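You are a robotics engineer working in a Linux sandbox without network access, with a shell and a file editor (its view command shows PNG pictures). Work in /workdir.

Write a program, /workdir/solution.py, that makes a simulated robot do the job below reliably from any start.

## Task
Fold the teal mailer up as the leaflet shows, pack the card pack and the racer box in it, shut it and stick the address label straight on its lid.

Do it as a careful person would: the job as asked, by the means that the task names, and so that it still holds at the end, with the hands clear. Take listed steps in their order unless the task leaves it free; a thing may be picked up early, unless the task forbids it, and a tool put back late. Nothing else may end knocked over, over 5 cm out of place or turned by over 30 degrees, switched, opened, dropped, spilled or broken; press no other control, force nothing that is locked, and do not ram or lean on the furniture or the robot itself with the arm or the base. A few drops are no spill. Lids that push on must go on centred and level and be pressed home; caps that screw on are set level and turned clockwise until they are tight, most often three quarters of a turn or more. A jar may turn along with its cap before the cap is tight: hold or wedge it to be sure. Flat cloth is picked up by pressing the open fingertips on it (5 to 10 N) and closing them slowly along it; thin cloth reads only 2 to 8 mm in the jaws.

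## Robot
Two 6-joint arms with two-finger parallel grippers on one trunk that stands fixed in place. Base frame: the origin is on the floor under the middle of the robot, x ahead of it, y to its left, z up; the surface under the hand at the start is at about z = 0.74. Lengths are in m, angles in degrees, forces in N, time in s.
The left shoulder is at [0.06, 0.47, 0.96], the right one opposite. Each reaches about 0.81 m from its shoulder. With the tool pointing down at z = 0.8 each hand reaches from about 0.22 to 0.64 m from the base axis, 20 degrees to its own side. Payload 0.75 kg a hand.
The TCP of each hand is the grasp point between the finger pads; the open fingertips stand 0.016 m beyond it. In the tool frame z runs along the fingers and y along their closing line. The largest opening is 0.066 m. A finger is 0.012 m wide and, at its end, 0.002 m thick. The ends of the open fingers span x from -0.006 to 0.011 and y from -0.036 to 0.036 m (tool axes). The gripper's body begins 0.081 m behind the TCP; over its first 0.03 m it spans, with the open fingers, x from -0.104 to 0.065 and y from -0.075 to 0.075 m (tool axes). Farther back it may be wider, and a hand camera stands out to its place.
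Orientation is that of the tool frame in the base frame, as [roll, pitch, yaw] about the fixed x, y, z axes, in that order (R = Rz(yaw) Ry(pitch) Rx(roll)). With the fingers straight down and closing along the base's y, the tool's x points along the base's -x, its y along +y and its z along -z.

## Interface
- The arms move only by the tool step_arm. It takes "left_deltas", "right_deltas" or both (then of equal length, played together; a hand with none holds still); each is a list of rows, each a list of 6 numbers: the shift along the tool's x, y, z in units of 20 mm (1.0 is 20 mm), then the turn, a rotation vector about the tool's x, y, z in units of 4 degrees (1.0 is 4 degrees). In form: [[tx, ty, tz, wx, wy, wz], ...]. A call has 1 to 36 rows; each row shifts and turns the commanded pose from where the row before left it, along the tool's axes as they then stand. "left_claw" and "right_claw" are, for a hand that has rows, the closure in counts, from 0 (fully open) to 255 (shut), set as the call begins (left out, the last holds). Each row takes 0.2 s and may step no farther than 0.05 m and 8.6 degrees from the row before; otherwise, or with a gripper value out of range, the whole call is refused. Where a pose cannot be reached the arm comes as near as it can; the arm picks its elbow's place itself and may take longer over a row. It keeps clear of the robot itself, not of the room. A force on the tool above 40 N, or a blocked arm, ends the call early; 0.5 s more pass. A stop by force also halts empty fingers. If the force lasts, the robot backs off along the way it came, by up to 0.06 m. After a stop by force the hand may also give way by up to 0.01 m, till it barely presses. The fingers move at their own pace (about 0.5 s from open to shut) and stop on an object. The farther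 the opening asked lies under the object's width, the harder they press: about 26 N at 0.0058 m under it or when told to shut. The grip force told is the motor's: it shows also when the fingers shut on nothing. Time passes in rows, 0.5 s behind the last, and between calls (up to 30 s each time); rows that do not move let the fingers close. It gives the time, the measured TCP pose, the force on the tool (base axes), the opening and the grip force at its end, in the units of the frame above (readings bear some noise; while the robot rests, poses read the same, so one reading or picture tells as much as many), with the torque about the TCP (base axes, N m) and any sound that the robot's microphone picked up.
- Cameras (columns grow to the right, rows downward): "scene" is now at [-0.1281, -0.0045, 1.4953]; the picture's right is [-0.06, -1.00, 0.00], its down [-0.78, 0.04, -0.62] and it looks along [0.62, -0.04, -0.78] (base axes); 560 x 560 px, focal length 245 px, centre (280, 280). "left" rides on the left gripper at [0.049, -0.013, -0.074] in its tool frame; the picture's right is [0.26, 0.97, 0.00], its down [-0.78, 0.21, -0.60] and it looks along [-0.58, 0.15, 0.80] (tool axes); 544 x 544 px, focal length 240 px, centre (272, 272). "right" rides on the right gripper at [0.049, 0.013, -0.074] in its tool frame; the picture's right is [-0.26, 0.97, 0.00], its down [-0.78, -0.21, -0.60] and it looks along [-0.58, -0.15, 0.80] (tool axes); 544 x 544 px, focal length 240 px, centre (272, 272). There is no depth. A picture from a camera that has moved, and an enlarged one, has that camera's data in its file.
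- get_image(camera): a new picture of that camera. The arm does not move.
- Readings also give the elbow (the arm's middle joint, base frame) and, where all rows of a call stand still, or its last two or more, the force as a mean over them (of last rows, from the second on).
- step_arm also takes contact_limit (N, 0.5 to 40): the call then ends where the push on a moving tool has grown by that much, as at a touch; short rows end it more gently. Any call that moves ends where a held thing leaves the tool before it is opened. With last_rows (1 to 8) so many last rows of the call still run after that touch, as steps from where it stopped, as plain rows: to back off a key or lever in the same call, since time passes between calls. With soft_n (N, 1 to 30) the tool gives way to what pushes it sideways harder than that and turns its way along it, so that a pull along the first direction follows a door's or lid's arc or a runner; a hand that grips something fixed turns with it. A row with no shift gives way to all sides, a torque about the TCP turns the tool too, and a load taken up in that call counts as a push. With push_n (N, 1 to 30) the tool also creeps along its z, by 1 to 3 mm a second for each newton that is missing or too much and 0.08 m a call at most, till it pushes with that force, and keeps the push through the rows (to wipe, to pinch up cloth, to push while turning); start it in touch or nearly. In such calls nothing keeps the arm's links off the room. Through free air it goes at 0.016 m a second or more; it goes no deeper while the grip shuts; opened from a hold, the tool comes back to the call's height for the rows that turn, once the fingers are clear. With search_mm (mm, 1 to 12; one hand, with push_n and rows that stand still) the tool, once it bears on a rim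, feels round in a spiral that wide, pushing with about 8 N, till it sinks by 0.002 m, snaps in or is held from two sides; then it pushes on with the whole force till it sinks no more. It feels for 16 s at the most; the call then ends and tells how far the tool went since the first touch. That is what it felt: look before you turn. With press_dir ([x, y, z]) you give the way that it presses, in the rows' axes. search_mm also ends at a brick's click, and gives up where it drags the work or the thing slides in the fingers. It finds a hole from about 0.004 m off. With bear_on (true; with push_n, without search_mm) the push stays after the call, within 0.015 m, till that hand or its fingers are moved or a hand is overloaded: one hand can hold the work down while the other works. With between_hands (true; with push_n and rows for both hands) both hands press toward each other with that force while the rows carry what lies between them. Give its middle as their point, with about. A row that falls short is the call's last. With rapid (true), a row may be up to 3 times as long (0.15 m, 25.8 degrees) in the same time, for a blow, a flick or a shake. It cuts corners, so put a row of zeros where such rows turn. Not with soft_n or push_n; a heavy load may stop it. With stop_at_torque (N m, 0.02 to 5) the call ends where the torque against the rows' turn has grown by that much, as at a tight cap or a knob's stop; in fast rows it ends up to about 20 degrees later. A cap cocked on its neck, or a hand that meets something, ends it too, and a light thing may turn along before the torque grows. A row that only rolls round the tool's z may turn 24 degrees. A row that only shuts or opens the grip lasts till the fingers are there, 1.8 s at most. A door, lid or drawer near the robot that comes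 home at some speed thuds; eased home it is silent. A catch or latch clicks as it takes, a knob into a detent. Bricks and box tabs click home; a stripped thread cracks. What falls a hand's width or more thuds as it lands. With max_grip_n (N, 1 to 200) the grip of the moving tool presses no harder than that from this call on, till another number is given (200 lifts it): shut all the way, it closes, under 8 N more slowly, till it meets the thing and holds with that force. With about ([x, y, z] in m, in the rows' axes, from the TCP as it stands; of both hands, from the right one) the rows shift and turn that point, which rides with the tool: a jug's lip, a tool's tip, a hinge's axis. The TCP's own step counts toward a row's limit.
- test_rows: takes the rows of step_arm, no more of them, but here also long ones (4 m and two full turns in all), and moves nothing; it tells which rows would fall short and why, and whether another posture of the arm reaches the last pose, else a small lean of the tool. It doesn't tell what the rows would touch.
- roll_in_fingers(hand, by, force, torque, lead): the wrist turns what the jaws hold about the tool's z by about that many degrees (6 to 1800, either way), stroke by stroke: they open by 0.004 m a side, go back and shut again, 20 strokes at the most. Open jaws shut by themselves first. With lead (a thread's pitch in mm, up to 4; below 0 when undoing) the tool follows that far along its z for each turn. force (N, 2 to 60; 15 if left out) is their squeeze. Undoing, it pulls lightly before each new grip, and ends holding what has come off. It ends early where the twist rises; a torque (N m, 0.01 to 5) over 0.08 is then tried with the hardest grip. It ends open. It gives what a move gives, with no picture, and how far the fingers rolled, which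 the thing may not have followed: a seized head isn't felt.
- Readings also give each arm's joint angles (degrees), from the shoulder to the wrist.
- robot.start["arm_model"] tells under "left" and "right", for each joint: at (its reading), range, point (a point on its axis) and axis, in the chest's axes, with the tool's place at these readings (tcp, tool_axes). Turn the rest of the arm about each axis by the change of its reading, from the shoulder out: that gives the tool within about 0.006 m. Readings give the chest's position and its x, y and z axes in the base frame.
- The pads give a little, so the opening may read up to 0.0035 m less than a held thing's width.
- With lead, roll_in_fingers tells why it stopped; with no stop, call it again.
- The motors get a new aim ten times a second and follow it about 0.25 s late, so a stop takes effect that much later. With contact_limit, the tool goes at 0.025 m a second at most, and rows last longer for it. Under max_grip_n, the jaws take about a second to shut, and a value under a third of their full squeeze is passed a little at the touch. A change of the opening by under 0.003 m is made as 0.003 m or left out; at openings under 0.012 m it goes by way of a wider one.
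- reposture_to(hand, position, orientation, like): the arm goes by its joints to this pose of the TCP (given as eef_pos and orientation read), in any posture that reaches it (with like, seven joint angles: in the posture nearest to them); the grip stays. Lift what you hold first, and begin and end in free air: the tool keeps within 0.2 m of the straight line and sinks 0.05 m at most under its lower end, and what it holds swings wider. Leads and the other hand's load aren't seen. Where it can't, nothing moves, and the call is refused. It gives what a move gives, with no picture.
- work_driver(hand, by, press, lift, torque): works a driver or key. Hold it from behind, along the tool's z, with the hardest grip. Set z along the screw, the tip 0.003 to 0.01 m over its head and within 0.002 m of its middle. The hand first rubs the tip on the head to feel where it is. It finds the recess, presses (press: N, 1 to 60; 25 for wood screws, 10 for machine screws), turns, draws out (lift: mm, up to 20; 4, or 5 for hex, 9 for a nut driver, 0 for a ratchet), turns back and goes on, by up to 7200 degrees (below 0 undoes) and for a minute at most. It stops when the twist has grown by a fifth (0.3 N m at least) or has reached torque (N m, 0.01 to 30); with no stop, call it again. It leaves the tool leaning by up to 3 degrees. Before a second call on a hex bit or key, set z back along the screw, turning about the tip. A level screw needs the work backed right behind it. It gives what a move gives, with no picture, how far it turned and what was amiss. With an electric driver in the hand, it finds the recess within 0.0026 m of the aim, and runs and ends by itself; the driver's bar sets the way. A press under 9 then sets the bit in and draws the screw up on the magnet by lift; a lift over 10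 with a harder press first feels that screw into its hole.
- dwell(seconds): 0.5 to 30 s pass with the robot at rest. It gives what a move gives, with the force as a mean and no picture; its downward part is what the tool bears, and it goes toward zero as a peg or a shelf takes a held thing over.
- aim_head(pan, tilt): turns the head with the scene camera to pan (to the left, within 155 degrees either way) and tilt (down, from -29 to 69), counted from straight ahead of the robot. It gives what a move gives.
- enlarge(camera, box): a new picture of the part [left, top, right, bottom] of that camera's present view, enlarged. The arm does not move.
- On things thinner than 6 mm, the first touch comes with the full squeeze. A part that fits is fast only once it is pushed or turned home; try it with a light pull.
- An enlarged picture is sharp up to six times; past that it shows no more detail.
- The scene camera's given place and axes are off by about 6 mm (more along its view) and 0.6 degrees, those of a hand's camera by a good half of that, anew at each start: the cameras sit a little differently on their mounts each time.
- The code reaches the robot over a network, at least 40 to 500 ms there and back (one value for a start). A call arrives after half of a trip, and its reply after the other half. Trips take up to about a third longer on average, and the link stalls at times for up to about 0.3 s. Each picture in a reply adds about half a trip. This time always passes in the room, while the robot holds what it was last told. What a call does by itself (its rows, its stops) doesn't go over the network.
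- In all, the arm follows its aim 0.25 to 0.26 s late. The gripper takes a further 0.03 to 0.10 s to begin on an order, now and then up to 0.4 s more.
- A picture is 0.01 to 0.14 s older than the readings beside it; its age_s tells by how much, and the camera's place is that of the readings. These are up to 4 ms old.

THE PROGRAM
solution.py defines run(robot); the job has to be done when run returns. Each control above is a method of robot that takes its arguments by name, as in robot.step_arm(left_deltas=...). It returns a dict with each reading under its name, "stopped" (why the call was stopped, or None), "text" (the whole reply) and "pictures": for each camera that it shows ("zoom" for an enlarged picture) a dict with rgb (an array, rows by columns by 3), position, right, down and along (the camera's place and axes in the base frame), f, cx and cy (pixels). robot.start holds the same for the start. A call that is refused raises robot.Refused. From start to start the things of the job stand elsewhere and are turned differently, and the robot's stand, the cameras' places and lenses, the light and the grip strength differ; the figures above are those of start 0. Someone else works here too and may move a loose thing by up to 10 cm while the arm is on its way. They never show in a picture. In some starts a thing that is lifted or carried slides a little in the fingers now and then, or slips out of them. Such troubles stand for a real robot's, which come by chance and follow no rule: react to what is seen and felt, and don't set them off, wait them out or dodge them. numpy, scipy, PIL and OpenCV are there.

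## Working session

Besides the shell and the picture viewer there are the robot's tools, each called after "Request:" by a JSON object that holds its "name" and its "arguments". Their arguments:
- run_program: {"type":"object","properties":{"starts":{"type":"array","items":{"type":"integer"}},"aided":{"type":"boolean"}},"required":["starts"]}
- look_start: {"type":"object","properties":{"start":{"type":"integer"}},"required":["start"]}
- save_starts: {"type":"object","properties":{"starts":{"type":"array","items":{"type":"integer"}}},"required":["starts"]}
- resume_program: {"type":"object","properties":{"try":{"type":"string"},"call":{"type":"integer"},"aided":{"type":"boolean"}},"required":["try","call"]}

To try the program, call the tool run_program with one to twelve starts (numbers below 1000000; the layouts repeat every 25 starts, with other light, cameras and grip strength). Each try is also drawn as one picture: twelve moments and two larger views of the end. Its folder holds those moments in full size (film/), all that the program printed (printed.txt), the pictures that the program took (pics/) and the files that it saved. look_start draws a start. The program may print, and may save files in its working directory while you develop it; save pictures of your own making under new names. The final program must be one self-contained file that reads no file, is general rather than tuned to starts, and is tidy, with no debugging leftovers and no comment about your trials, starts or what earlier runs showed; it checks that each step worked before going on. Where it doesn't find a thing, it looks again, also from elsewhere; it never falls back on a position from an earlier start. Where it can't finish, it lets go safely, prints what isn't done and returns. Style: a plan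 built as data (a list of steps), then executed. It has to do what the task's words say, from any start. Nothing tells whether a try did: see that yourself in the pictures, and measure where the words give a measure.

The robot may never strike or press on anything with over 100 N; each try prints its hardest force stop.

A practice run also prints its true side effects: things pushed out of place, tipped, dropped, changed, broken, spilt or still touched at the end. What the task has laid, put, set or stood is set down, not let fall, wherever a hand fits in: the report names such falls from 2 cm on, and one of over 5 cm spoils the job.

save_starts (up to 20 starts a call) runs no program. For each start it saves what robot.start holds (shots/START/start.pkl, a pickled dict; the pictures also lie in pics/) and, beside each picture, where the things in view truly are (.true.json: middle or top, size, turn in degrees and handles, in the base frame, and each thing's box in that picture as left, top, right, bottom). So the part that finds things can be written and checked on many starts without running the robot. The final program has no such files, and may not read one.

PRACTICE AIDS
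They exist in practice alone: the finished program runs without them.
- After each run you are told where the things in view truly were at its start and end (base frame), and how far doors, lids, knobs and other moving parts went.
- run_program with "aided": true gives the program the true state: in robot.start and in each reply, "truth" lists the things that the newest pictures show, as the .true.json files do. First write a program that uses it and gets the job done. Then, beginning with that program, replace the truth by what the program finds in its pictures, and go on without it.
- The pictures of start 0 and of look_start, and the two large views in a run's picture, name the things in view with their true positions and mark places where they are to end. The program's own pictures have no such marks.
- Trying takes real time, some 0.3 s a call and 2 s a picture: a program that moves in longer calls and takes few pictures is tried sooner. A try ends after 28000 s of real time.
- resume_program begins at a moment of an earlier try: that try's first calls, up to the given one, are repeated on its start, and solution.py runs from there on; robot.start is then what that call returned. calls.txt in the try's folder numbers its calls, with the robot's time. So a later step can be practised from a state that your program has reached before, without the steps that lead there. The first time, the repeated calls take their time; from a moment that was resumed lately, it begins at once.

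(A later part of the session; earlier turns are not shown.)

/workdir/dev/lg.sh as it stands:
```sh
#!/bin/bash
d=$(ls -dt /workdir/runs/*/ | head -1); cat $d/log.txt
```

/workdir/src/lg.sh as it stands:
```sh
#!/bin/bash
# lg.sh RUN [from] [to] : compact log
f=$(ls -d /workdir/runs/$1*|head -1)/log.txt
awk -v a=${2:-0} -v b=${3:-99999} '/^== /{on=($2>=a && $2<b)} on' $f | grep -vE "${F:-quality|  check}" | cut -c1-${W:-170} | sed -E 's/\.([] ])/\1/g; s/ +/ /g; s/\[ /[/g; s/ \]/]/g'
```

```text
truly, at the end (base frame, m): address label middle [0.401, 0.003, 0.806], turned -92.0 degrees; order board middle [0.318, 0.323, 0.744], turned -88.0 degrees; teal mailer left wall top middle [0.402, 0.108, 0.807], turned to 83.9 degrees (shut 90.0, open 0.0); label feeder middle [0.359, -0.445, 0.777], turned -108.0 degrees; teal mailer left outer wall middle [0.402, 0.111, 0.774], turned to 89.6 degrees (shut 90.0, open 0.0); teal mailer left lid wing middle [0.403, 0.1, 0.78], turned to 89.9 degrees (shut 90.0, open 0.0); teal mailer left inner wall middle [0.402, 0.104, 0.775], turned to 95.5 degrees (shut 90.0, open 0.0); teal mailer right wall top middle [0.396, -0.072, 0.806], turned to 93.6 degrees (shut 90.0, open 0.0); teal mailer right outer wall middle [0.395, -0.076, 0.774], turned to 89.6 degrees (shut 90.0, open 0.0); teal mailer right lid wing middle [0.397, -0.064, 0.78], turned to 89.7 degrees (shut 90.0, open 0.0); teal mailer right inner wall middle [0.396, -0.069, 0.774], turned to 85.8 degrees (shut 90.0, open 0.0); teal mailer lid middle [0.399, 0.018, 0.804], turned to 91.5 degrees (shut 90.0, open 0.0); teal mailer front wall middle [0.342, 0.02, 0.774], turned to 89.4 degrees (shut 90.0, open 0.0); teal mailer tuck flap middle [0.345, 0.02, 0.773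], turned to 88.1 degrees (shut 90.0, open 0.0); teal mailer back wall middle [0.455, 0.016, 0.774], turned to 90.9 degrees (shut 90.0, open 0.0); yellow towel middle [0.654, 0.425, 0.763], its own corners [[0.556, 0.378, 0.743], [0.681, 0.407, 0.743], [0.724, 0.511, 0.743], [0.516, 0.435, 0.743]], 26% lying open
truly, parts that move: teal mailer left lid wing turns from 90 (shut) to 0 (open) degrees: 0 at the start, 0 to 157.2 on the way, 89.9 at the end; teal mailer left back ear turns from 90 (shut) to 0 (open) degrees: 0 at the start, -43.6 to 152 on the way, 89.5 at the end; teal mailer left inner wall turns from 90 (shut) to 0 (open) degrees: 0 at the start, 0 to 107.1 on the way, 95.5 at the end; teal mailer left wall top turns from 90 (shut) to 0 (open) degrees: 0 at the start, 0 to 99.5 on the way, 83.9 at the end; teal mailer front wall turns from 90 (shut) to 0 (open) degrees: 0 at the start, 0 to 151.1 on the way, 89.4 at the end; teal mailer left outer wall turns from 90 (shut) to 0 (open) degrees: -0 at the start, -0 to 90.4 on the way, 89.6 at the end; teal mailer left front ear turns from 90 (shut) to 0 (open) degrees: -0 at the start, -40.8 to 147.2 on the way, 89.5 at the end; teal mailer back wall turns from 90 (shut) to 0 (open) degrees: -0 at the start, -0 to 152.9 on the way, 90.9 at the end

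start 54: the program ran to its end; ended at 1470 s after 909 calls; force stops 0; side effects: none; picture: runs/091_start54/film.png
truly, at the start (base frame, m): teal mailer middle [0.267, -0.044, 0.741], turned -83.0 degrees; card pack middle [0.287, 0.415, 0.758], turned 170.0 degrees; teal mailer inside top [0.271, -0.044, 0.743], turned -83.0 degrees; racer box middle [0.259, 0.288, 0.76], turned 163.0 degrees; address label middle [0.254, -0.364, 0.815], turned -84.0 degrees; teal mailer back wall middle [0.355, -0.033, 0.741], turned to -0.0 degrees (shut 90.0, open 0.0); teal mailer right back ear middle [0.368, -0.147, 0.741], turned to 0.0 degrees (shut 90.0, open 0.0); teal mailer lid middle [0.442, -0.022, 0.741], turned to -0.0 degrees (shut 90.0, open 0.0); teal mailer right outer wall middle [0.283, -0.169, 0.741], turned to -0.0 degrees (shut 90.0, open 0.0); teal mailer right lid wing middle [0.456, -0.127, 0.741], turned to 0.0 degrees (shut 90.0, open 0.0); teal mailer right wall top middle [0.287, -0.205, 0.741], turned to 0.0 degrees (shut 90.0, open 0.0); teal mailer left back ear middle [0.339, 0.081, 0.741], turned to 0.0 degrees (shut 90.0, open 0.0); teal mailer right inner wall middle [0.292, -0.24, 0.741], turned to 0.0 degrees (shut 90.0, open 0.0); teal mailer front wall middle [0.179, -0.055, 0.741], turned to 0.0 degrees (shut 90.0, open 0.0); teal mailer right front ear middle [0.195, -0.169, 0.741], turned to -0.0 degrees (shut 90.0, open 0.0); teal mailer left lid wing middle [0.429, 0.083, 0.741], turned to 0.0 degrees (shut 90.0, open 0.0)
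truly, at the end (base frame, m): address label middle [0.399, -0.003, 0.806], turned -91.0 degrees; label feeder middle [0.296, -0.36, 0.777], turned -84.0 degrees; order board middle [0.272, 0.347, 0.744], turned 167.0 degrees; teal mailer left wall top middle [0.397, 0.104, 0.806], turned to 93.7 degrees (shut 90.0, open 0.0); teal mailer right wall top middle [0.394, -0.076, 0.807], turned to 84.0 degrees (shut 90.0, open 0.0); teal mailer left outer wall middle [0.397, 0.108, 0.774], turned to 89.6 degrees (shut 90.0, open 0.0); teal mailer left lid wing middle [0.398, 0.096, 0.78], turned to 89.5 degrees (shut 90.0, open 0.0); teal mailer left inner wall middle [0.397, 0.101, 0.774], turned to 85.7 degrees (shut 90.0, open 0.0); teal mailer right outer wall middle [0.394, -0.079, 0.774], turned to 89.6 degrees (shut 90.0, open 0.0); teal mailer right lid wing middle [0.396, -0.068, 0.78], turned to 89.1 degrees (shut 90.0, open 0.0); teal mailer right inner wall middle [0.394, -0.072, 0.775], turned to 95.3 degrees (shut 90.0, open 0.0); teal mailer lid middle [0.396, 0.014, 0.804], turned to 91.5 degrees (shut 90.0, open 0.0); teal mailer front wall middle [0.339, 0.015, 0.774], turned to 89.4 degrees (shut 90.0, open 0.0); teal mailer tuck flap middle [0.342, 0.015, 0.773], turned to 88.1 degrees (shut 90.0, open 0.0); teal mailer back wall middle [0.451, 0.013, 0.774], turned to 90.9 degrees (shut 90.0, open 0.0); yellow towel middle [0.604, 0.475, 0.763], its own corners [[0.506, 0.428, 0.743], [0.631, 0.457, 0.743], [0.674, 0.561, 0.743], [0.466, 0.485, 0.743]], 26% lying open
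truly, parts that move: teal mailer back wall turns from 90 (shut) to 0 (open) degrees: -0 at the start, -0 to 153.5 on the way, 90.9 at the end; teal mailer right back ear turns from 90 (shut) to 0 (open) degrees: 0 at the start, -49.6 to 151.2 on the way, 89.5 at the end; teal mailer lid turns from 90 (shut) to 0 (open) degrees: -0 at the start, -1.7 to 91.5 on the way, 91.5 at the end; teal mailer right outer wall turns from 90 (shut) to 0 (open) degrees: -0 at the start, -0 to 90.4 on the way, 89.6 at the end; teal mailer right lid wing turns from 90 (shut) to 0 (open) degrees: 0 at the start, 0 to 157 on the way, 89.1 at the end; teal mailer right wall top turns from 90 (shut) to 0 (open) degrees: 0 at the start, 0 to 99.6 on the way, 84 at the end; teal mailer left back ear turns from 90 (shut) to 0 (open) degrees: 0 at the start, -44.6 to 152.5 on the way, 89.5 at the end; teal mailer right inner wall turns from 90 (shut) to 0 (open) degrees: 0 at the start, -0.1 to 109 on the way, 95.3 at the end

start 55: the program ran to its end; ended at 1514 s after 905 calls; force stops 0; side effects: none; picture: runs/091_start55/film.png
truly, at the start (base frame, m): teal mailer middle [0.348, -0.025, 0.741], turned -57.0 degrees; card pack middle [0.404, 0.353, 0.758], turned 23.0 degrees; teal mailer inside top [0.352, -0.023, 0.743], turned -57.0 degrees; racer box middle [0.36, 0.475, 0.76], turned 16.0 degrees; address label middle [0.227, -0.384, 0.815], turned -113.0 degrees; label feeder middle [0.265, -0.4, 0.777], turned -113.0 degrees; teal mailer left back ear middle [0.359, 0.119, 0.741], turned to 0.0 degrees (shut 90.0, open 0.0); teal mailer left lid wing middle [0.438, 0.161, 0.741], turned to 0.0 degrees (shut 90.0, open 0.0); teal mailer left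 inner wall middle [0.24, 0.14, 0.741], turned to 0.0 degrees (shut 90.0, open 0.0); teal mailer left wall top middle [0.26, 0.11, 0.741], turned to 0.0 degrees (shut 90.0, open 0.0); teal mailer left outer wall middle [0.279, 0.081, 0.741], turned to -0.0 degrees (shut 90.0, open 0.0); order board middle [0.38, 0.419, 0.744], turned 20.0 degrees; red t-shirt middle [0.653, -0.541, 0.772], its own corners (two of the hem, then the upper outer ends) [[0.574, -0.545, 0.741], [0.646, -0.537, 0.741], [0.702, -0.639, 0.741], [0.598, -0.464, 0.741]], the middle of its top edge [0.737, -0.564, 0.745], 20% lying open; teal mailer lid middle [0.496, 0.072, 0.741], turned to -0.0 degrees (shut 90.0, open 0.0); teal mailer back wall middle [0.423, 0.024, 0.741], turned to -0.0 degrees (shut 90.0, open 0.0); teal mailer left front ear middle [0.212, 0.023, 0.741], turned to -0.0 degrees (shut 90.0, open 0.0)
truly, at the end (base frame, m): teal mailer middle [0.439, -0.146, 0.741], turned -101.0 degrees; card pack middle [0.428, -0.175, 0.752], turned -98.0 degrees; address label middle [0.44, -0.163, 0.821], turned 78.0 degrees; teal mailer right wall top middle [0.421, -0.235, 0.807], turned to 88.9 degrees (shut 90.0, open 0.0); teal mailer right lid wing middle [0.419, -0.227, 0.796], turned to 88.9 degrees (shut 90.0, open 0.0); teal mailer right front ear middle [0.39, -0.229, 0.773], turned to 89.5 degrees (shut 90.0, open 0.0); teal mailer right outer wall middle [0.42, -0.238, 0.774], turned to 89.6 degrees (shut 90.0, open 0.0); teal mailer right inner wall middle [0.422, -0.231, 0.775], turned to 90.5 degrees (shut 90.0, open 0.0); teal mailer lid middle [0.441, -0.147, 0.82], turned to 75.9 degrees (shut 90.0, open 0.0); teal mailer tuck flap middle [0.387, -0.136, 0.803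], turned to 100.3 degrees (shut 90.0, open 0.0); label feeder middle [0.265, -0.4, 0.777], turned -113.0 degrees; order board middle [0.38, 0.419, 0.744], turned 20.0 degrees; teal mailer front wall middle [0.383, -0.135, 0.774], turned to 89.2 degrees (shut 90.0, open 0.0); teal mailer back wall middle [0.494, -0.157, 0.774], turned to 90.4 degrees (shut 90.0, open 0.0); teal mailer left lid wing middle [0.452, -0.065, 0.796], turned to 89.4 degrees (shut 90.0, open 0.0); teal mailer left wall top middle [0.456, -0.058, 0.806], turned to 90.6 degrees (shut 90.0, open 0.0)
truly, parts that move: teal mailer left back ear turns from 90 (shut) to 0 (open) degrees: 0 at the start, -46.2 to 151.1 on the way, 89.5 at the end; teal mailer left lid wing turns from 90 (shut) to 0 (open) degrees: 0 at the start, -0.4 to 157.2 on the way, 89.4 at the end; teal mailer left inner wall turns from 90 (shut) to 0 (open) degrees: 0 at the start, 0 to 108.7 on the way, 88.7 at the end; teal mailer left wall top turns from 90 (shut) to 0 (open) degrees: 0 at the start, 0 to 99.5 on the way, 90.6 at the end; teal mailer left outer wall turns from 90 (shut) to 0 (open) degrees: -0 at the start, -0.1 to 90.4 on the way, 89.6 at the end; teal mailer lid turns from 90 (shut) to 0 (open) degrees: -0 at the start, -2.2 to 91.5 on the way, 75.9 at the end; teal mailer back wall turns from 90 (shut) to 0 (open) degrees: -0 at the start, -0.2 to 154.1 on the way, 90.4 at the end; teal mailer left front ear turns from 90 (shut) to 0 (open) degrees: -0 at the start, -41.3 to 149.1 on the way, 89.5 at the end
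take the label off its feeder: the label is out of reach
take the label off its feeder: the address label has been moved
lay the label on the lid: the label is not in the fingers

start 56: the program ran to its end; ended at 1746 s after 933 calls; force stops 0; side effects: none; picture: runs/091_start56/film.png
truly, at the start (base frame, m): teal mailer middle [0.353, -0.169, 0.741], turned -39.0 degrees; card pack middle [0.346, 0.272, 0.758], turned 22.0 degrees; teal mailer inside top [0.356, -0.165, 0.743], turned -39.0 degrees; racer box middle [0.303, 0.394, 0.76], turned 15.0 degrees; address label middle [0.307, -0.506, 0.815], turned -92.0 degrees; teal mailer right wall top middle [0.479, -0.27, 0.741], turned to 0.0 degrees (shut 90.0, open 0.0); teal mailer right inner wall middle [0.507, -0.292, 0.741], turned to 0.0 degrees (shut 90.0, open 0.0); teal mailer right front ear middle [0.388, -0.309, 0.741], turned to -0.0 degrees (shut 90.0, open 0.0); teal mailer right outer wall middle [0.451, -0.248, 0.741], turned to -0.0 degrees (shut 90.0, open 0.0); teal mailer left lid wing middle [0.382, 0.035, 0.741], turned to 0.0 degrees (shut 90.0, open 0.0); teal mailer right back ear middle [0.498, -0.173, 0.741], turned to 0.0 degrees (shut 90.0, open 0.0); teal mailer left back ear middle [0.319, -0.028, 0.741], turned to 0.0 degrees (shut 90.0, open 0.0); teal mailer front wall middle [0.298, -0.238, 0.741], turned to 0.0 degrees (shut 90.0, open 0.0); label feeder middle [0.348, -0.507, 0.777], turned -92.0 degrees; teal mailer lid middle [0.464, -0.031, 0.741], turned to -0.0 degrees (shut 90.0, open 0.0); teal mailer tuck flap middle [0.517, 0.034, 0.741], turned to -0.0 degrees (shut 90.0, open 0.0)
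truly, at the end (base frame, m): address label middle [0.401, -0.006, 0.806], turned -95.0 degrees; order board middle [0.323, 0.338, 0.744], turned 19.0 degrees; teal mailer left wall top middle [0.407, 0.099, 0.806], turned to 91.0 degrees (shut 90.0, open 0.0); teal mailer left outer wall middle [0.407, 0.102, 0.774], turned to 89.6 degrees (shut 90.0, open 0.0); teal mailer right wall top middle [0.393, -0.081, 0.806], turned to 93.7 degrees (shut 90.0, open 0.0); teal mailer left lid wing middle [0.408, 0.09, 0.78], turned to 90.3 degrees (shut 90.0, open 0.0); teal mailer left inner wall middle [0.407, 0.095, 0.774], turned to 88.4 degrees (shut 90.0, open 0.0); label feeder middle [0.348, -0.507, 0.777], turned -92.0 degrees; teal mailer right outer wall middle [0.393, -0.084, 0.774], turned to 89.6 degrees (shut 90.0, open 0.0); teal mailer right lid wing middle [0.395, -0.073, 0.78], turned to 90.4 degrees (shut 90.0, open 0.0); teal mailer right inner wall middle [0.393, -0.077, 0.774], turned to 85.7 degrees (shut 90.0, open 0.0); teal mailer lid middle [0.401, 0.009, 0.804], turned to 91.5 degrees (shut 90.0, open 0.0); teal mailer front wall middle [0.343, 0.013, 0.774], turned to 89.4 degrees (shut 90.0, open 0.0); teal mailer tuck flap middle [0.346, 0.013, 0.773], turned to 88.1 degrees (shut 90.0, open 0.0); teal mailer back wall middle [0.456, 0.004, 0.774], turned to 90.9 degrees (shut 90.0, open 0.0); yellow towel middle [0.654, 0.425, 0.763], its own corners [[0.556, 0.378, 0.743], [0.681, 0.407, 0.743], [0.724, 0.511, 0.743], [0.516, 0.435, 0.743]], 26% lying open
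truly, parts that move: teal mailer right wall top turns from 90 (shut) to 0 (open) degrees: 0 at the start, -0.1 to 99.4 on the way, 93.7 at the end; teal mailer right inner wall turns from 90 (shut) to 0 (open) degrees: 0 at the start, -0.1 to 105.9 on the way, 85.7 at the end; teal mailer right front ear turns from 90 (shut) to 0 (open) degrees: -0 at the start, -41.3 to 153.1 on the way, 89.5 at the end; teal mailer right outer wall turns from 90 (shut) to 0 (open) degrees: -0 at the start, -0 to 90.4 on the way, 89.6 at the end; teal mailer left lid wing turns from 90 (shut) to 0 (open) degrees: 0 at the start, 0 to 157.3 on the way, 90.3 at the end; teal mailer right back ear turns from 90 (shut) to 0 (open) degrees: 0 at the start, -52.5 to 150.9 on the way, 89.5 at the end; teal mailer left back ear turns from 90 (shut) to 0 (open) degrees: 0 at the start, -46.9 to 151.3 on the way, 89.5 at the end; teal mailer front wall turns from 90 (shut) to 0 (open) degrees: 0 at the start, 0 to 151.6 on the way, 89.4 at the end

start 57: the program ran to its end; ended at 1404 s after 850 calls; force stops 0; side effects: none; picture: runs/091_start57/film.png
truly, at the start (base frame, m): teal mailer middle [0.35, 0.11, 0.741], turned -109.0 degrees; card pack middle [0.249, 0.447, 0.758], turned -76.0 degrees; teal mailer inside top [0.354, 0.109, 0.743], turned -109.0 degrees; racer box middle [0.376, 0.472, 0.76], turned -83.0 degrees; address label middle [0.322, -0.366, 0.815], turned -58.0 degrees; teal mailer right outer wall middle [0.31, -0.009, 0.741], turned to -0.0 degrees (shut 90.0, open 0.0); teal mailer right wall top middle [0.299, -0.043, 0.741], turned to 0.0 degrees (shut 90.0, open 0.0); teal mailer right front ear middle [0.231, 0.029, 0.741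], turned to -0.0 degrees (shut 90.0, open 0.0); teal mailer right inner wall middle [0.288, -0.077, 0.741], turned to 0.0 degrees (shut 90.0, open 0.0); teal mailer right back ear middle [0.397, -0.027, 0.741], turned to 0.0 degrees (shut 90.0, open 0.0); teal mailer front wall middle [0.266, 0.138, 0.741], turned to 0.0 degrees (shut 90.0, open 0.0); order board middle [0.317, 0.46, 0.744], turned -79.0 degrees; teal mailer back wall middle [0.435, 0.082, 0.741], turned to -0.0 degrees (shut 90.0, open 0.0); teal mailer left inner wall middle [0.413, 0.297, 0.741], turned to 0.0 degrees (shut 90.0, open 0.0); teal mailer right lid wing middle [0.484, -0.047, 0.741], turned to 0.0 degrees (shut 90.0, open 0.0); teal mailer left wall top middle [0.402, 0.264, 0.741], turned to 0.0 degrees (shut 90.0, open 0.0)
truly, at the end (base frame, m): address label middle [0.399, -0.003, 0.806], turned -94.0 degrees; label feeder middle [0.357, -0.344, 0.777], turned -58.0 degrees; teal mailer left wall top middle [0.401, 0.102, 0.806], turned to 93.6 degrees (shut 90.0, open 0.0); teal mailer right wall top middle [0.39, -0.078, 0.807], turned to 87.0 degrees (shut 90.0, open 0.0); teal mailer left outer wall middle [0.401, 0.105, 0.774], turned to 89.6 degrees (shut 90.0, open 0.0); teal mailer left lid wing middle [0.402, 0.094, 0.78], turned to 89.3 degrees (shut 90.0, open 0.0); teal mailer left inner wall middle [0.401, 0.098, 0.774], turned to 85.7 degrees (shut 90.0, open 0.0); order board middle [0.317, 0.46, 0.744], turned -79.0 degrees; teal mailer right outer wall middle [0.389, -0.082, 0.774], turned to 89.6 degrees (shut 90.0, open 0.0); teal mailer right lid wing middle [0.392, -0.071, 0.78], turned to 89.1 degrees (shut 90.0, open 0.0); teal mailer right inner wall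 middle [0.39, -0.074, 0.775], turned to 92.3 degrees (shut 90.0, open 0.0); teal mailer lid middle [0.396, 0.012, 0.804], turned to 91.5 degrees (shut 90.0, open 0.0); teal mailer front wall middle [0.339, 0.015, 0.774], turned to 89.4 degrees (shut 90.0, open 0.0); teal mailer tuck flap middle [0.342, 0.015, 0.773], turned to 88.1 degrees (shut 90.0, open 0.0); teal mailer back wall middle [0.451, 0.008, 0.774], turned to 90.9 degrees (shut 90.0, open 0.0); red t-shirt middle [0.653, -0.49, 0.772], its own corners (two of the hem, then the upper outer ends) [[0.574, -0.495, 0.741], [0.646, -0.487, 0.741], [0.702, -0.589, 0.741], [0.598, -0.414, 0.741]], the middle of its top edge [0.737, -0.513, 0.745], 20% lying open
truly, parts that move: teal mailer right outer wall turns from 90 (shut) to 0 (open) degrees: -0 at the start, -0.2 to 90.4 on the way, 89.6 at the end; teal mailer right wall top turns from 90 (shut) to 0 (open) degrees: 0 at the start, -0.2 to 99.7 on the way, 87 at the end; teal mailer right front ear turns from 90 (shut) to 0 (open) degrees: -0 at the start, -39.1 to 149.8 on the way, 89.5 at the end; teal mailer right inner wall turns from 90 (shut) to 0 (open) degrees: 0 at the start, -0.1 to 106.2 on the way, 92.3 at the end; teal mailer right back ear turns from 90 (shut) to 0 (open) degrees: 0 at the start, -49.6 to 147.8 on the way, 89.5 at the end; teal mailer front wall turns from 90 (shut) to 0 (open) degrees: 0 at the start, -0.1 to 151.1 on the way, 89.4 at the end; teal mailer back wall turns from 90 (shut) to 0 (open) degrees: -0 at the start, -0.3 to 153.5 on the way, 90.9 at the end; teal mailer left inner wall turns from 90 (shut) to 0 (open) degrees: 0 at the start, 0 to 109.8 on the way, 85.7 at the end

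start 60: the program ran to its end; ended at 1686 s after 912 calls; force stops 0; side effects: none; picture: runs/091_start60/film.png
truly, at the start (base frame, m): teal mailer middle [0.321, -0.115, 0.741], turned -106.0 degrees; card pack middle [0.427, 0.266, 0.758], turned 55.0 degrees; teal mailer inside top [0.325, -0.116, 0.743], turned -106.0 degrees; racer box middle [0.325, 0.346, 0.76], turned 48.0 degrees; address label middle [0.358, -0.452, 0.815], turned -82.0 degrees; teal mailer left inner wall middle [0.375, 0.074, 0.741], turned to 0.0 degrees (shut 90.0, open 0.0); teal mailer left wall top middle [0.366, 0.04, 0.741], turned to 0.0 degrees (shut 90.0, open 0.0); teal mailer left outer wall middle [0.356, 0.006, 0.741], turned to -0.0 degrees (shut 90.0, open 0.0); teal mailer left front ear middle [0.269, 0.019, 0.741], turned to -0.0 degrees (shut 90.0, open 0.0); teal mailer right back ear middle [0.374, -0.25, 0.741], turned to 0.0 degrees (shut 90.0, open 0.0); teal mailer left back ear middle [0.437, -0.029, 0.741], turned to 0.0 degrees (shut 90.0, open 0.0); teal mailer right outer wall middle [0.287, -0.237, 0.741], turned to -0.0 degrees (shut 90.0, open 0.0); teal mailer right wall top middle [0.277, -0.271, 0.741], turned to 0.0 degrees (shut 90.0, open 0.0); teal mailer back wall middle [0.407, -0.14, 0.741], turned to -0.0 degrees (shut 90.0, open 0.0); teal mailer right lid wing middle [0.462, -0.266, 0.741], turned to 0.0 degrees (shut 90.0, open 0.0); teal mailer right inner wall middle [0.267, -0.305, 0.741], turned to 0.0 degrees (shut 90.0, open 0.0)
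truly, at the end (base frame, m): teal mailer middle [0.394, 0.01, 0.741], turned -93.0 degrees; address label middle [0.397, -0.007, 0.806], turned -92.0 degrees; order board middle [0.374, 0.313, 0.744], turned 53.0 degrees; label feeder middle [0.399, -0.446, 0.777], turned -82.0 degrees; teal mailer left wall top middle [0.398, 0.1, 0.807], turned to 87.1 degrees (shut 90.0, open 0.0); teal mailer left outer wall middle [0.399, 0.104, 0.774], turned to 89.6 degrees (shut 90.0, open 0.0); teal mailer right wall top middle [0.391, -0.08, 0.807], turned to 85.7 degrees (shut 90.0, open 0.0); teal mailer left lid wing middle [0.4, 0.092, 0.78], turned to 90.3 degrees (shut 90.0, open 0.0); teal mailer left inner wall middle [0.398, 0.097, 0.775], turned to 92.3 degrees (shut 90.0, open 0.0); teal mailer right outer wall middle [0.39, -0.083, 0.774], turned to 89.6 degrees (shut 90.0, open 0.0); teal mailer right lid wing middle [0.392, -0.072, 0.78], turned to 89.8 degrees (shut 90.0, open 0.0); teal mailer right inner wall middle [0.391, -0.076, 0.775], turned to 93.7 degrees (shut 90.0, open 0.0); teal mailer lid middle [0.395, 0.01, 0.804], turned to 91.5 degrees (shut 90.0, open 0.0); teal mailer front wall middle [0.338, 0.013, 0.774], turned to 89.4 degrees (shut 90.0, open 0.0); teal mailer tuck flap middle [0.341, 0.013, 0.773], turned to 88.1 degrees (shut 90.0, open 0.0); teal mailer back wall middle [0.45, 0.008, 0.774], turned to 90.9 degrees (shut 90.0, open 0.0)
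truly, parts that move: teal mailer left inner wall turns from 90 (shut) to 0 (open) degrees: 0 at the start, 0 to 99.3 on the way, 92.3 at the end; teal mailer left wall top turns from 90 (shut) to 0 (open) degrees: 0 at the start, -0.1 to 99.5 on the way, 87.1 at the end; teal mailer left outer wall turns from 90 (shut) to 0 (open) degrees: -0 at the start, -0.1 to 90.4 on the way, 89.6 at the end; teal mailer left front ear turns from 90 (shut) to 0 (open) degrees: -0 at the start, -42.2 to 147.9 on the way, 89.5 at the end; teal mailer right back ear turns from 90 (shut) to 0 (open) degrees: 0 at the start, -50.7 to 152.2 on the way, 89.5 at the end; teal mailer left back ear turns from 90 (shut) to 0 (open) degrees: 0 at the start, -45.7 to 152.8 on the way, 89.5 at the end; teal mailer right outer wall turns from 90 (shut) to 0 (open) degrees: -0 at the start, -0 to 90.4 on the way, 89.6 at the end; teal mailer right wall top turns from 90 (shut) to 0 (open) degrees: 0 at the start, 0 to 99.6 on the way, 85.7 at the end
measure the right arm: the right hand cannot reach [ 290. -260.  840.]

start 62: the program ran to its end; ended at 1614 s after 958 calls; force stops 0; side effects: none; picture: runs/091_start62/film.png
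truly, at the start (base frame, m): teal mailer middle [0.328, -0.115, 0.741], turned -82.0 degrees; card pack middle [0.395, 0.355, 0.758], turned 162.0 degrees; teal mailer inside top [0.332, -0.114, 0.743], turned -82.0 degrees; racer box middle [0.349, 0.233, 0.76], turned 155.0 degrees; address label middle [0.23, -0.413, 0.815], turned -113.0 degrees; label feeder middle [0.269, -0.429, 0.777], turned -113.0 degrees; teal mailer right inner wall middle [0.356, -0.31, 0.741], turned to 0.0 degrees (shut 90.0, open 0.0); teal mailer left inner wall middle [0.3, 0.08, 0.741], turned to 0.0 degrees (shut 90.0, open 0.0); teal mailer left wall top middle [0.305, 0.045, 0.741], turned to 0.0 degrees (shut 90.0, open 0.0); teal mailer left outer wall middle [0.31, 0.01, 0.741], turned to -0.0 degrees (shut 90.0, open 0.0); teal mailer left front ear middle [0.225, -0.014, 0.741], turned to -0.0 degrees (shut 90.0, open 0.0); teal mailer right wall top middle [0.351, -0.275, 0.741], turned to 0.0 degrees (shut 90.0, open 0.0); teal mailer left back ear middle [0.398, 0.012, 0.741], turned to 0.0 degrees (shut 90.0, open 0.0); teal mailer right outer wall middle [0.346, -0.24, 0.741], turned to -0.0 degrees (shut 90.0, open 0.0); teal mailer right back ear middle [0.431, -0.216, 0.741], turned to 0.0 degrees (shut 90.0, open 0.0); teal mailer right front ear middle [0.258, -0.241, 0.741], turned to -0.0 degrees (shut 90.0, open 0.0)
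truly, at the end (base frame, m): address label middle [0.395, -0.008, 0.806], turned 91.0 degrees; order board middle [0.373, 0.296, 0.744], turned 161.0 degrees; label feeder middle [0.268, -0.429, 0.777], turned -113.0 degrees; teal mailer left wall top middle [0.393, 0.099, 0.806], turned to 93.7 degrees (shut 90.0, open 0.0); teal mailer right wall top middle [0.394, -0.081, 0.807], turned to 88.6 degrees (shut 90.0, open 0.0); teal mailer left outer wall middle [0.393, 0.102, 0.774], turned to 89.6 degrees (shut 90.0, open 0.0); teal mailer left lid wing middle [0.394, 0.091, 0.78], turned to 89.4 degrees (shut 90.0, open 0.0); teal mailer left inner wall middle [0.393, 0.095, 0.774], turned to 85.7 degrees (shut 90.0, open 0.0); teal mailer right outer wall middle [0.394, -0.085, 0.774], turned to 89.6 degrees (shut 90.0, open 0.0); teal mailer right lid wing middle [0.395, -0.073, 0.78], turned to 89.3 degrees (shut 90.0, open 0.0); teal mailer right inner wall middle [0.394, -0.078, 0.775], turned to 90.8 degrees (shut 90.0, open 0.0); teal mailer lid middle [0.394, 0.009, 0.804], turned to 91.5 degrees (shut 90.0, open 0.0); teal mailer front wall middle [0.337, 0.008, 0.774], turned to 89.4 degrees (shut 90.0, open 0.0); teal mailer tuck flap middle [0.34, 0.009, 0.773], turned to 88.1 degrees (shut 90.0, open 0.0); teal mailer back wall middle [0.449, 0.009, 0.774], turned to 90.9 degrees (shut 90.0, open 0.0); yellow towel middle [0.654, 0.425, 0.763], its own corners [[0.556, 0.378, 0.743], [0.681, 0.407, 0.743], [0.724, 0.511, 0.743], [0.516, 0.435, 0.743]], 26% lying open
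truly, parts that move: teal mailer right inner wall turns from 90 (shut) to 0 (open) degrees: 0 at the start, 0 to 109.9 on the way, 90.8 at the end; teal mailer left inner wall turns from 90 (shut) to 0 (open) degrees: 0 at the start, 0 to 107.7 on the way, 85.7 at the end; teal mailer left wall top turns from 90 (shut) to 0 (open) degrees: 0 at the start, 0 to 99.5 on the way, 93.7 at the end; teal mailer left outer wall turns from 90 (shut) to 0 (open) degrees: -0 at the start, -0.1 to 90.4 on the way, 89.6 at the end; teal mailer left front ear turns from 90 (shut) to 0 (open) degrees: -0 at the start, -40 to 151.2 on the way, 89.5 at the end; teal mailer right wall top turns from 90 (shut) to 0 (open) degrees: 0 at the start, -0.4 to 99.6 on the way, 88.6 at the end; teal mailer left back ear turns from 90 (shut) to 0 (open) degrees: 0 at the start, -46.8 to 153.1 on the way, 89.5 at the end; teal mailer right outer wall turns from 90 (shut) to 0 (open) degrees: -0 at the start, -0 to 90.4 on the way, 89.6 at the end

start 64: the program ran to its end; ended at 1648 s after 983 calls; force stops 1, the hardest at 40 N; side effects: none; picture: runs/091_start64/film.png
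truly, at the start (base frame, m): teal mailer middle [0.282, -0.024, 0.741], turned -53.0 degrees; card pack middle [0.373, 0.311, 0.758], turned -100.0 degrees; teal mailer inside top [0.285, -0.022, 0.743], turned -53.0 degrees; racer box middle [0.499, 0.281, 0.76], turned -107.0 degrees; address label middle [0.251, -0.418, 0.815], turned -88.0 degrees; teal mailer right outer wall middle [0.357, -0.126, 0.741], turned to -0.0 degrees (shut 90.0, open 0.0); teal mailer right front ear middle [0.28, -0.169, 0.741], turned to -0.0 degrees (shut 90.0, open 0.0); teal mailer right wall top middle [0.378, -0.154, 0.741], turned to 0.0 degrees (shut 90.0, open 0.0); teal mailer right inner wall middle [0.399, -0.183, 0.741], turned to 0.0 degrees (shut 90.0, open 0.0); teal mailer right back ear middle [0.421, -0.065, 0.741], turned to 0.0 degrees (shut 90.0, open 0.0); teal mailer front wall middle [0.211, -0.077, 0.741], turned to 0.0 degrees (shut 90.0, open 0.0); teal mailer back wall middle [0.354, 0.029, 0.741], turned to -0.0 degrees (shut 90.0, open 0.0); teal mailer right lid wing middle [0.487, -0.004, 0.741], turned to 0.0 degrees (shut 90.0, open 0.0); teal mailer left lid wing middle [0.361, 0.166, 0.741], turned to 0.0 degrees (shut 90.0, open 0.0); teal mailer left back ear middle [0.284, 0.12, 0.741], turned to 0.0 degrees (shut 90.0, open 0.0); teal mailer lid middle [0.424, 0.081, 0.741], turned to -0.0 degrees (shut 90.0, open 0.0)
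truly, at the end (base frame, m): address label middle [0.403, -0.01, 0.806], turned -92.0 degrees; order board middle [0.441, 0.295, 0.744], turned -103.0 degrees; label feeder middle [0.292, -0.417, 0.777], turned -88.0 degrees; teal mailer left wall top middle [0.402, 0.096, 0.806], turned to 93.3 degrees (shut 90.0, open 0.0); teal mailer right wall top middle [0.397, -0.084, 0.806], turned to 93.3 degrees (shut 90.0, open 0.0); teal mailer left outer wall middle [0.403, 0.099, 0.774], turned to 89.6 degrees (shut 90.0, open 0.0); teal mailer left lid wing middle [0.404, 0.088, 0.78], turned to 90.2 degrees (shut 90.0, open 0.0); teal mailer left inner wall middle [0.402, 0.092, 0.774], turned to 86.0 degrees (shut 90.0, open 0.0); teal mailer right outer wall middle [0.397, -0.087, 0.774], turned to 89.6 degrees (shut 90.0, open 0.0); teal mailer right lid wing middle [0.399, -0.076, 0.78], turned to 89.4 degrees (shut 90.0, open 0.0); teal mailer right inner wall middle [0.398, -0.08, 0.774], turned to 86.0 degrees (shut 90.0, open 0.0); teal mailer lid middle [0.4, 0.006, 0.804], turned to 91.5 degrees (shut 90.0, open 0.0); teal mailer front wall middle [0.343, 0.008, 0.774], turned to 89.4 degrees (shut 90.0, open 0.0); teal mailer tuck flap middle [0.346, 0.007, 0.773], turned to 88.1 degrees (shut 90.0, open 0.0); teal mailer back wall middle [0.456, 0.004, 0.774], turned to 90.9 degrees (shut 90.0, open 0.0); yellow towel middle [0.654, 0.475, 0.763], its own corners [[0.556, 0.428, 0.743], [0.681, 0.457, 0.743], [0.724, 0.561, 0.743], [0.516, 0.485, 0.743]], 26% lying open
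truly, parts that move: teal mailer right outer wall turns from 90 (shut) to 0 (open) degrees: -0 at the start, -0 to 90.4 on the way, 89.6 at the end; teal mailer right front ear turns from 90 (shut) to 0 (open) degrees: -0 at the start, -39.9 to 151.3 on the way, 89.5 at the end; teal mailer right wall top turns from 90 (shut) to 0 (open) degrees: 0 at the start, 0 to 99.6 on the way, 93.3 at the end; teal mailer right inner wall turns from 90 (shut) to 0 (open) degrees: 0 at the start, 0 to 109.4 on the way, 86 at the end; teal mailer right back ear turns from 90 (shut) to 0 (open) degrees: 0 at the start, -51.9 to 147.8 on the way, 89.5 at the end; teal mailer front wall turns from 90 (shut) to 0 (open) degrees: 0 at the start, -0.5 to 151.3 on the way, 89.4 at the end; teal mailer back wall turns from 90 (shut) to 0 (open) degrees: -0 at the start, -0 to 154.2 on the way, 90.9 at the end; teal mailer right lid wing turns from 90 (shut) to 0 (open) degrees: 0 at the start, 0 to 157.1 on the way, 89.4 at the end
slide the mailer into place for the front wall: a move was stopped: stopped in row 6 (right hand): the force on the tool passed its limit at 40 N (the readings are from after the stop); the commanded pose is now the measured one

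start 69: the program ran to its end; ended at 1876 s after 982 calls; force stops 1, the hardest at 40 N; side effects: none; picture: runs/091_start69/film.png
truly, at the start (base frame, m): teal mailer middle [0.38, -0.087, 0.741], turned -150.0 degrees; card pack middle [0.326, 0.238, 0.758], turned 2.0 degrees; teal mailer inside top [0.382, -0.09, 0.743], turned -150.0 degrees; racer box middle [0.329, 0.368, 0.76], turned -5.0 degrees; address label middle [0.321, -0.386, 0.815], turned -105.0 degrees; teal mailer left front ear middle [0.436, 0.046, 0.741], turned to -0.0 degrees (shut 90.0, open 0.0); teal mailer front wall middle [0.336, -0.01, 0.741], turned to 0.0 degrees (shut 90.0, open 0.0); teal mailer right outer wall middle [0.27, -0.149, 0.741], turned to -0.0 degrees (shut 90.0, open 0.0); teal mailer right back ear middle [0.323, -0.22, 0.741], turned to 0.0 degrees (shut 90.0, open 0.0); teal mailer right wall top middle [0.239, -0.167, 0.741], turned to 0.0 degrees (shut 90.0, open 0.0); teal mailer back wall middle [0.424, -0.164, 0.741], turned to -0.0 degrees (shut 90.0, open 0.0); teal mailer right front ear middle [0.236, -0.068, 0.741], turned to -0.0 degrees (shut 90.0, open 0.0); teal mailer right inner wall middle [0.209, -0.185, 0.741], turned to 0.0 degrees (shut 90.0, open 0.0); order board middle [0.328, 0.308, 0.744], turned -1.0 degrees; teal mailer left outer wall middle [0.489, -0.024, 0.741], turned to -0.0 degrees (shut 90.0, open 0.0); teal mailer right lid wing middle [0.375, -0.293, 0.741], turned to 0.0 degrees (shut 90.0, open 0.0)
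truly, at the end (base frame, m): address label middle [0.405, -0.011, 0.806], turned -95.0 degrees; label feeder middle [0.361, -0.397, 0.777], turned -105.0 degrees; order board middle [0.328, 0.31, 0.744], turned -1.0 degrees; teal mailer left wall top middle [0.413, 0.094, 0.807], turned to 83.2 degrees (shut 90.0, open 0.0); teal mailer right wall top middle [0.395, -0.085, 0.807], turned to 89.2 degrees (shut 90.0, open 0.0); teal mailer left outer wall middle [0.413, 0.098, 0.774], turned to 89.6 degrees (shut 90.0, open 0.0); teal mailer left lid wing middle [0.414, 0.086, 0.78], turned to 89.4 degrees (shut 90.0, open 0.0); teal mailer left inner wall middle [0.413, 0.091, 0.775], turned to 96.1 degrees (shut 90.0, open 0.0); teal mailer right outer wall middle [0.395, -0.089, 0.774], turned to 89.6 degrees (shut 90.0, open 0.0); teal mailer right lid wing middle [0.398, -0.077, 0.78], turned to 90.2 degrees (shut 90.0, open 0.0); teal mailer right inner wall middle [0.396, -0.081, 0.775], turned to 90.2 degrees (shut 90.0, open 0.0); teal mailer lid middle [0.405, 0.004, 0.804], turned to 91.5 degrees (shut 90.0, open 0.0); teal mailer front wall middle [0.348, 0.01, 0.774], turned to 89.4 degrees (shut 90.0, open 0.0); teal mailer tuck flap middle [0.351, 0.01, 0.773], turned to 88.1 degrees (shut 90.0, open 0.0); teal mailer back wall middle [0.46, -0.001, 0.774], turned to 90.9 degrees (shut 90.0, open 0.0); yellow towel middle [0.654, 0.425, 0.763], its own corners [[0.556, 0.378, 0.743], [0.681, 0.407, 0.743], [0.724, 0.511, 0.743], [0.516, 0.435, 0.743]], 26% lying open
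truly, parts that move: teal mailer left front ear turns from 90 (shut) to 0 (open) degrees: -0 at the start, -42 to 148.2 on the way, 89.5 at the end; teal mailer front wall turns from 90 (shut) to 0 (open) degrees: 0 at the start, -0.7 to 151.2 on the way, 89.4 at the end; teal mailer right outer wall turns from 90 (shut) to 0 (open) degrees: -0 at the start, -0 to 90.4 on the way, 89.6 at the end; teal mailer right back ear turns from 90 (shut) to 0 (open) degrees: 0 at the start, -52.1 to 150.3 on the way, 89.5 at the end; teal mailer right wall top turns from 90 (shut) to 0 (open) degrees: 0 at the start, -0.3 to 99.6 on the way, 89.2 at the end; teal mailer back wall turns from 90 (shut) to 0 (open) degrees: -0 at the start, -0 to 154.2 on the way, 90.9 at the end; teal mailer right front ear turns from 90 (shut) to 0 (open) degrees: -0 at the start, -39.5 to 145.1 on the way, 89.5 at the end; teal mailer right inner wall turns from 90 (shut) to 0 (open) degrees: 0 at the start, -0.1 to 105.8 on the way, 90.2 at the end
slide the mailer into place for the front wall: a move was stopped: stopped in row 2 (right hand): the force on the tool passed its limit at 40 N (the readings are from after the stop); the commanded pose is now the measured one

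start 72: the program ran to its end; ended at 1587 s after 975 calls; force stops 0; side effects: none; picture: runs/091_start72/film.png
truly, at the start (base frame, m): teal mailer middle [0.344, -0.056, 0.741], turned -139.0 degrees; card pack middle [0.339, 0.321, 0.758], turned -102.0 degrees; teal mailer inside top [0.347, -0.059, 0.743], turned -139.0 degrees; racer box middle [0.465, 0.287, 0.76], turned -109.0 degrees; address label middle [0.373, -0.387, 0.815], turned -68.0 degrees; teal mailer left front ear middle [0.372, 0.086, 0.741], turned to -0.0 degrees (shut 90.0, open 0.0); teal mailer front wall middle [0.285, 0.01, 0.741], turned to 0.0 degrees (shut 90.0, open 0.0); teal mailer left outer wall middle [0.439, 0.027, 0.741], turned to 0.0 degrees (shut 90.0, open 0.0); order board middle [0.407, 0.302, 0.744], turned -105.0 degrees; teal mailer left wall top middle [0.466, 0.051, 0.742], turned to 0.0 degrees (shut 90.0, open 0.0); teal mailer left inner wall middle [0.492, 0.074, 0.742], turned to 0.0 degrees (shut 90.0, open 0.0); teal mailer right outer wall middle [0.25, -0.14, 0.742], turned to 0.0 degrees (shut 90.0, open 0.0); teal mailer right front ear middle [0.2, -0.067, 0.741], turned to 0.0 degrees (shut 90.0, open 0.0); teal mailer right wall top middle [0.223, -0.163, 0.742], turned to -0.0 degrees (shut 90.0, open 0.0); teal mailer right back ear middle [0.316, -0.198, 0.741], turned to -0.0 degrees (shut 90.0, open 0.0); teal mailer back wall middle [0.403, -0.123, 0.741], turned to -0.0 degrees (shut 90.0, open 0.0)
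truly, at the end (base frame, m): address label middle [0.395, -0.003, 0.806], turned -90.0 degrees; label feeder middle [0.411, -0.372, 0.777], turned -68.0 degrees; order board middle [0.407, 0.304, 0.744], turned -104.0 degrees; teal mailer left wall top middle [0.394, 0.105, 0.807], turned to 90.2 degrees (shut 90.0, open 0.0); teal mailer left outer wall middle [0.394, 0.108, 0.774], turned to 89.6 degrees (shut 90.0, open 0.0); teal mailer left lid wing middle [0.395, 0.097, 0.78], turned to 89.2 degrees (shut 90.0, open 0.0); teal mailer right wall top middle [0.392, -0.076, 0.807], turned to 90.3 degrees (shut 90.0, open 0.0); teal mailer left inner wall middle [0.393, 0.101, 0.775], turned to 89.1 degrees (shut 90.0, open 0.0); teal mailer right outer wall middle [0.392, -0.079, 0.774], turned to 89.6 degrees (shut 90.0, open 0.0); teal mailer right lid wing middle [0.394, -0.068, 0.78], turned to 89.4 degrees (shut 90.0, open 0.0); teal mailer right inner wall middle [0.392, -0.072, 0.775], turned to 89.1 degrees (shut 90.0, open 0.0); teal mailer lid middle [0.393, 0.014, 0.804], turned to 91.5 degrees (shut 90.0, open 0.0); teal mailer front wall middle [0.336, 0.015, 0.774], turned to 89.4 degrees (shut 90.0, open 0.0); teal mailer tuck flap middle [0.339, 0.015, 0.773], turned to 88.1 degrees (shut 90.0, open 0.0); teal mailer back wall middle [0.449, 0.014, 0.774], turned to 90.9 degrees (shut 90.0, open 0.0); yellow towel middle [0.704, 0.425, 0.763], its own corners [[0.606, 0.378, 0.743], [0.731, 0.407, 0.743], [0.774, 0.511, 0.743], [0.566, 0.435, 0.743]], 26% lying open
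truly, parts that move: teal mailer left front ear turns from 90 (shut) to 0 (open) degrees: -0 at the start, -41.1 to 143.4 on the way, 89.5 at the end; teal mailer front wall turns from 90 (shut) to 0 (open) degrees: 0 at the start, -1.1 to 151.1 on the way, 89.4 at the end; teal mailer left outer wall turns from 90 (shut) to 0 (open) degrees: 0 at the start, -0.1 to 90.4 on the way, 89.6 at the end; teal mailer left wall top turns from 90 (shut) to 0 (open) degrees: 0 at the start, 0 to 99.6 on the way, 90.2 at the end; teal mailer left inner wall turns from 90 (shut) to 0 (open) degrees: 0 at the start, 0 to 108.2 on the way, 89.1 at the end; teal mailer right outer wall turns from 90 (shut) to 0 (open) degrees: 0 at the start, 0 to 90.4 on the way, 89.6 at the end; teal mailer right front ear turns from 90 (shut) to 0 (open) degrees: 0 at the start, -39.1 to 147 on the way, 89.5 at the end; teal mailer right wall top turns from 90 (shut) to 0 (open) degrees: -0 at the start, -0.3 to 99.6 on the way, 90.3 at the end
```

```bash
cd /workdir/src; n=$(grep "^== .*shut the lid" ../runs/091_start55/log.txt | cut -d' ' -f2); F="quality|insist|  say" ./lg.sh 091_start55 $n 2000 | cut -c1-190; for s in 36 64 69 49; do grep -B4 -A4 "^STOP.*force" ../runs/091_start$s/log.txt | grep -E "shove|trouble|STOP|behind|^look|^==|say" | sed 's/the force on the tool.*//; s/np.float64//g' | cut -c1-150; done
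```

```text
== 763 t1298 r1664 shut the lid #0.0
 check 0.1 0.1 130 130
STOP 780 stopped in row 3 (left hand): the held thing left the tool; the commanded pose is now the measured one
trouble {'left': (array([54., 25., 98., -1., 33., -37]), (np.float64(17.974508319131626), np.float64(2.3705159927269053)))}
STOP 785 stopped in row 3 (left hand): the held thing left the tool; the commanded pose is now the measured one
trouble {'left': (array([58., 26., 105., -28., 22., -11]), (np.float64(12.329046026650277), np.float64(1.4501166615122636)))}
look 808 [397 14 -2] [3 -1 -0] l=86/92 tf=90 low=88 lw=90 row=90 rw=90
 thing 809 addre [407 -8 808] 1 err [177.2 376.7 -7.5] 23.8 -1.0
== 809 t1379 r1779 take the label off its feeder #0.0
 thing 811 addre [233 -385 815] -23 err [3.3 0.1 0] 0.2
NOTE 813 every row is in reach : 
pinch 1 False [19, -16]
 thing 817 addre [232 -384 815] -23 err [2.8 1.2 0] -0.2 0.94
 snap 819 [0.227, -0.384, 0.815] -113.0 0 [207 -368 810] [5 7 -5]
 snap 824 [0.225, -0.386, 0.826] -117.0 0 [207 -359 819] [-6 -9 10]
 snap 827 [0.224, -0.376, 0.915] -135.0 57 [206 -363 935] [1 -0 -6]
== 829 t1412 r1819 lay the label on the lid #0.0
 thing 833 addre [395 -16 888] -6 err [-2.5 0.9 4.1] 2.8 0.83 [-0.28 -0.81 -0.01] [2.5 -4.31 -7]
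 thing 838 addre [395 -15 887] 0 err [-2.3 2.1 3.4] 0.8 0.85 [0.13 0.43 0] [-0.09 -0.47 0.74]
 check 0.9 0.1 75 71
 snap 845 [0.395, 0.001, 0.813] 86.0 5 [429 -12 811] [-4 -3 6]
 jump 855 teal mailer [45 -161 0] -9 tilt 0
 jump 856 card pack [34 -166 0] -6 tilt 0
look 857 [443 -145 -11] [4 1 0] l=88/76 tf=88/100 low=90 lw=90 row=88 rw=90
 thing 858 addre [464 -167 808] -11 err [20.1 -5.1 -13.5] 1.0 0.57
== 858 t1453 r1896 take the label off its feeder #0.0
 thing 860 addre [613 70 815] -176 err [168.3 232.3 -6] 16.3
SETBACK the label is out of reach
== 862 t1457 r1898 take the label off its feeder #1.0
 thing 864 addre [229 -237 815] -87 err [-214.9 -75.2 -6] -75.4
NOTE 866 every row is in reach : 
pinch 1 False [32, -19]
 thing 869 addre [229 -231 815] -86 err [-215.6 -68.9 -6] -74.5 0.29
 thing 869 addre [229 -238 815] -83 err [-215.3 -75.4 -6] -70.8 -0.03
SETBACK the address label has been moved
== 872 t1472 r1910 take the label off its feeder #1.25
 thing 874 addre [230 -237 815] -89 err [-214.7 -74.3 -6] -77.2
NOTE 876 every row is in reach : 
pinch 1 False [33, -18]
 thing 881 addre [222 -229 815] -88 err [-222.2 -66.7 -6] -75.6 0.28
 thing 881 addre [229 -236 815] -85 err [-215.4 -74.3 -6] -72.6 -0.03
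 snap 883 [0.44, -0.163, 0.821] 78.0 14 [233 -207 811] [8 6 -5]
 snap 888 [0.44, -0.163, 0.821] 78.0 14 [246 -205 818] [-7 -5 2]
 snap 891 [0.44, -0.163, 0.821] 78.0 14 [238 -205 935] [-1 1 -7]
== 892 t1500 r1933 lay the label on the lid #1.0
 thing 896 addre [393 -148 881] -9 err [-51.2 13.9 60.2] 3.4 0.82 [-48.44 18.78 0.14] [22.67 16.46 3.69]
SETBACK the label is not in the fingers
look 902 [443 -145 -11] [4 1 -0] l=90/76 tf=87/100 low=90 lw=90 row=88 rw=90
 thing 903 addre [464 -167 808] -11 err [20.1 -5.2 -13.5] 1.0 0.57
GAVE UP dev limit
look 222 [383.   9.  -4.] [-1. -1.  0.] bw=91 lbe=7 rbe=-25
== 222 t397 r414 slide the mailer into place for the front wall #0.0
  shove right 0 [ 288. -140.  741.] [388.  37. -15.]
STOP 225 stopped in row 5 (right hand): 
trouble {'right': (array([52., 39., 85.,  5., 74., 49.]), ((38.39980349671164), (0.7565875497651576)))}
look 235 [385.  10.  -3.] [-2. -1. -0.] bw=92 lbe=7 rbe=-25
== 255 t425 r443 slide the mailer into place for the front wall #0.0
  shove right 0 [ 281. -176.  741.] [385.  -7. -15.]
STOP 263 stopped in row 6 (right hand): 
trouble {'right': (array([51., 40., 94.,  1., 68., 53.]), ((53.105983499710334), (4.79672725587971)))}
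look 273 [427. -24. -13.] [ 1.  1. -1.] bw=92/104 lbe=0? rbe=-29
look 305 [425. -68. -10.] [ 0. -2. -0.] bw=85 lbe=5 rbe=-29
== 305 t596 r597 slide the mailer into place for the front wall #4.0
  shove right 0 [ 314. -205.  740.] [428. -56. -15.]
STOP 314 stopped in row 2 (right hand): 
trouble {'right': (array([ 50.,  34., 104.,  -9.,  54.,  58.]), ((45.69212950743902), (4.666073729404364)))}
look 324 [425. -68. -10.] [ 0. -2. -0.] bw=85 lbe=6? rbe=-29
  say 433 liw=17 lwt=91 rfe=-18 fw=90 lbe=99 low=67 lfe=98 bw=87 at [392. -60.  -2.] tip [  8.4 157.4  19.1] F [-11.  16.  20.] w 65.1
  say 436 liw=2 lwt=96 rfe=-18 fw=90 low=88 lfe=89 lbe=145 bw=91 at [392. -60.  -3.] tip [  3.9 225.9 -27.9] F [-13.  15.  32.] w 55.9
STOP 437 stopped in row 2 (left hand): 
trouble {'left': (array([ 59.,  37.,  88., -34.,  27.,  83.]), ((39.12487781502964), (8.364351464608509)))}
```

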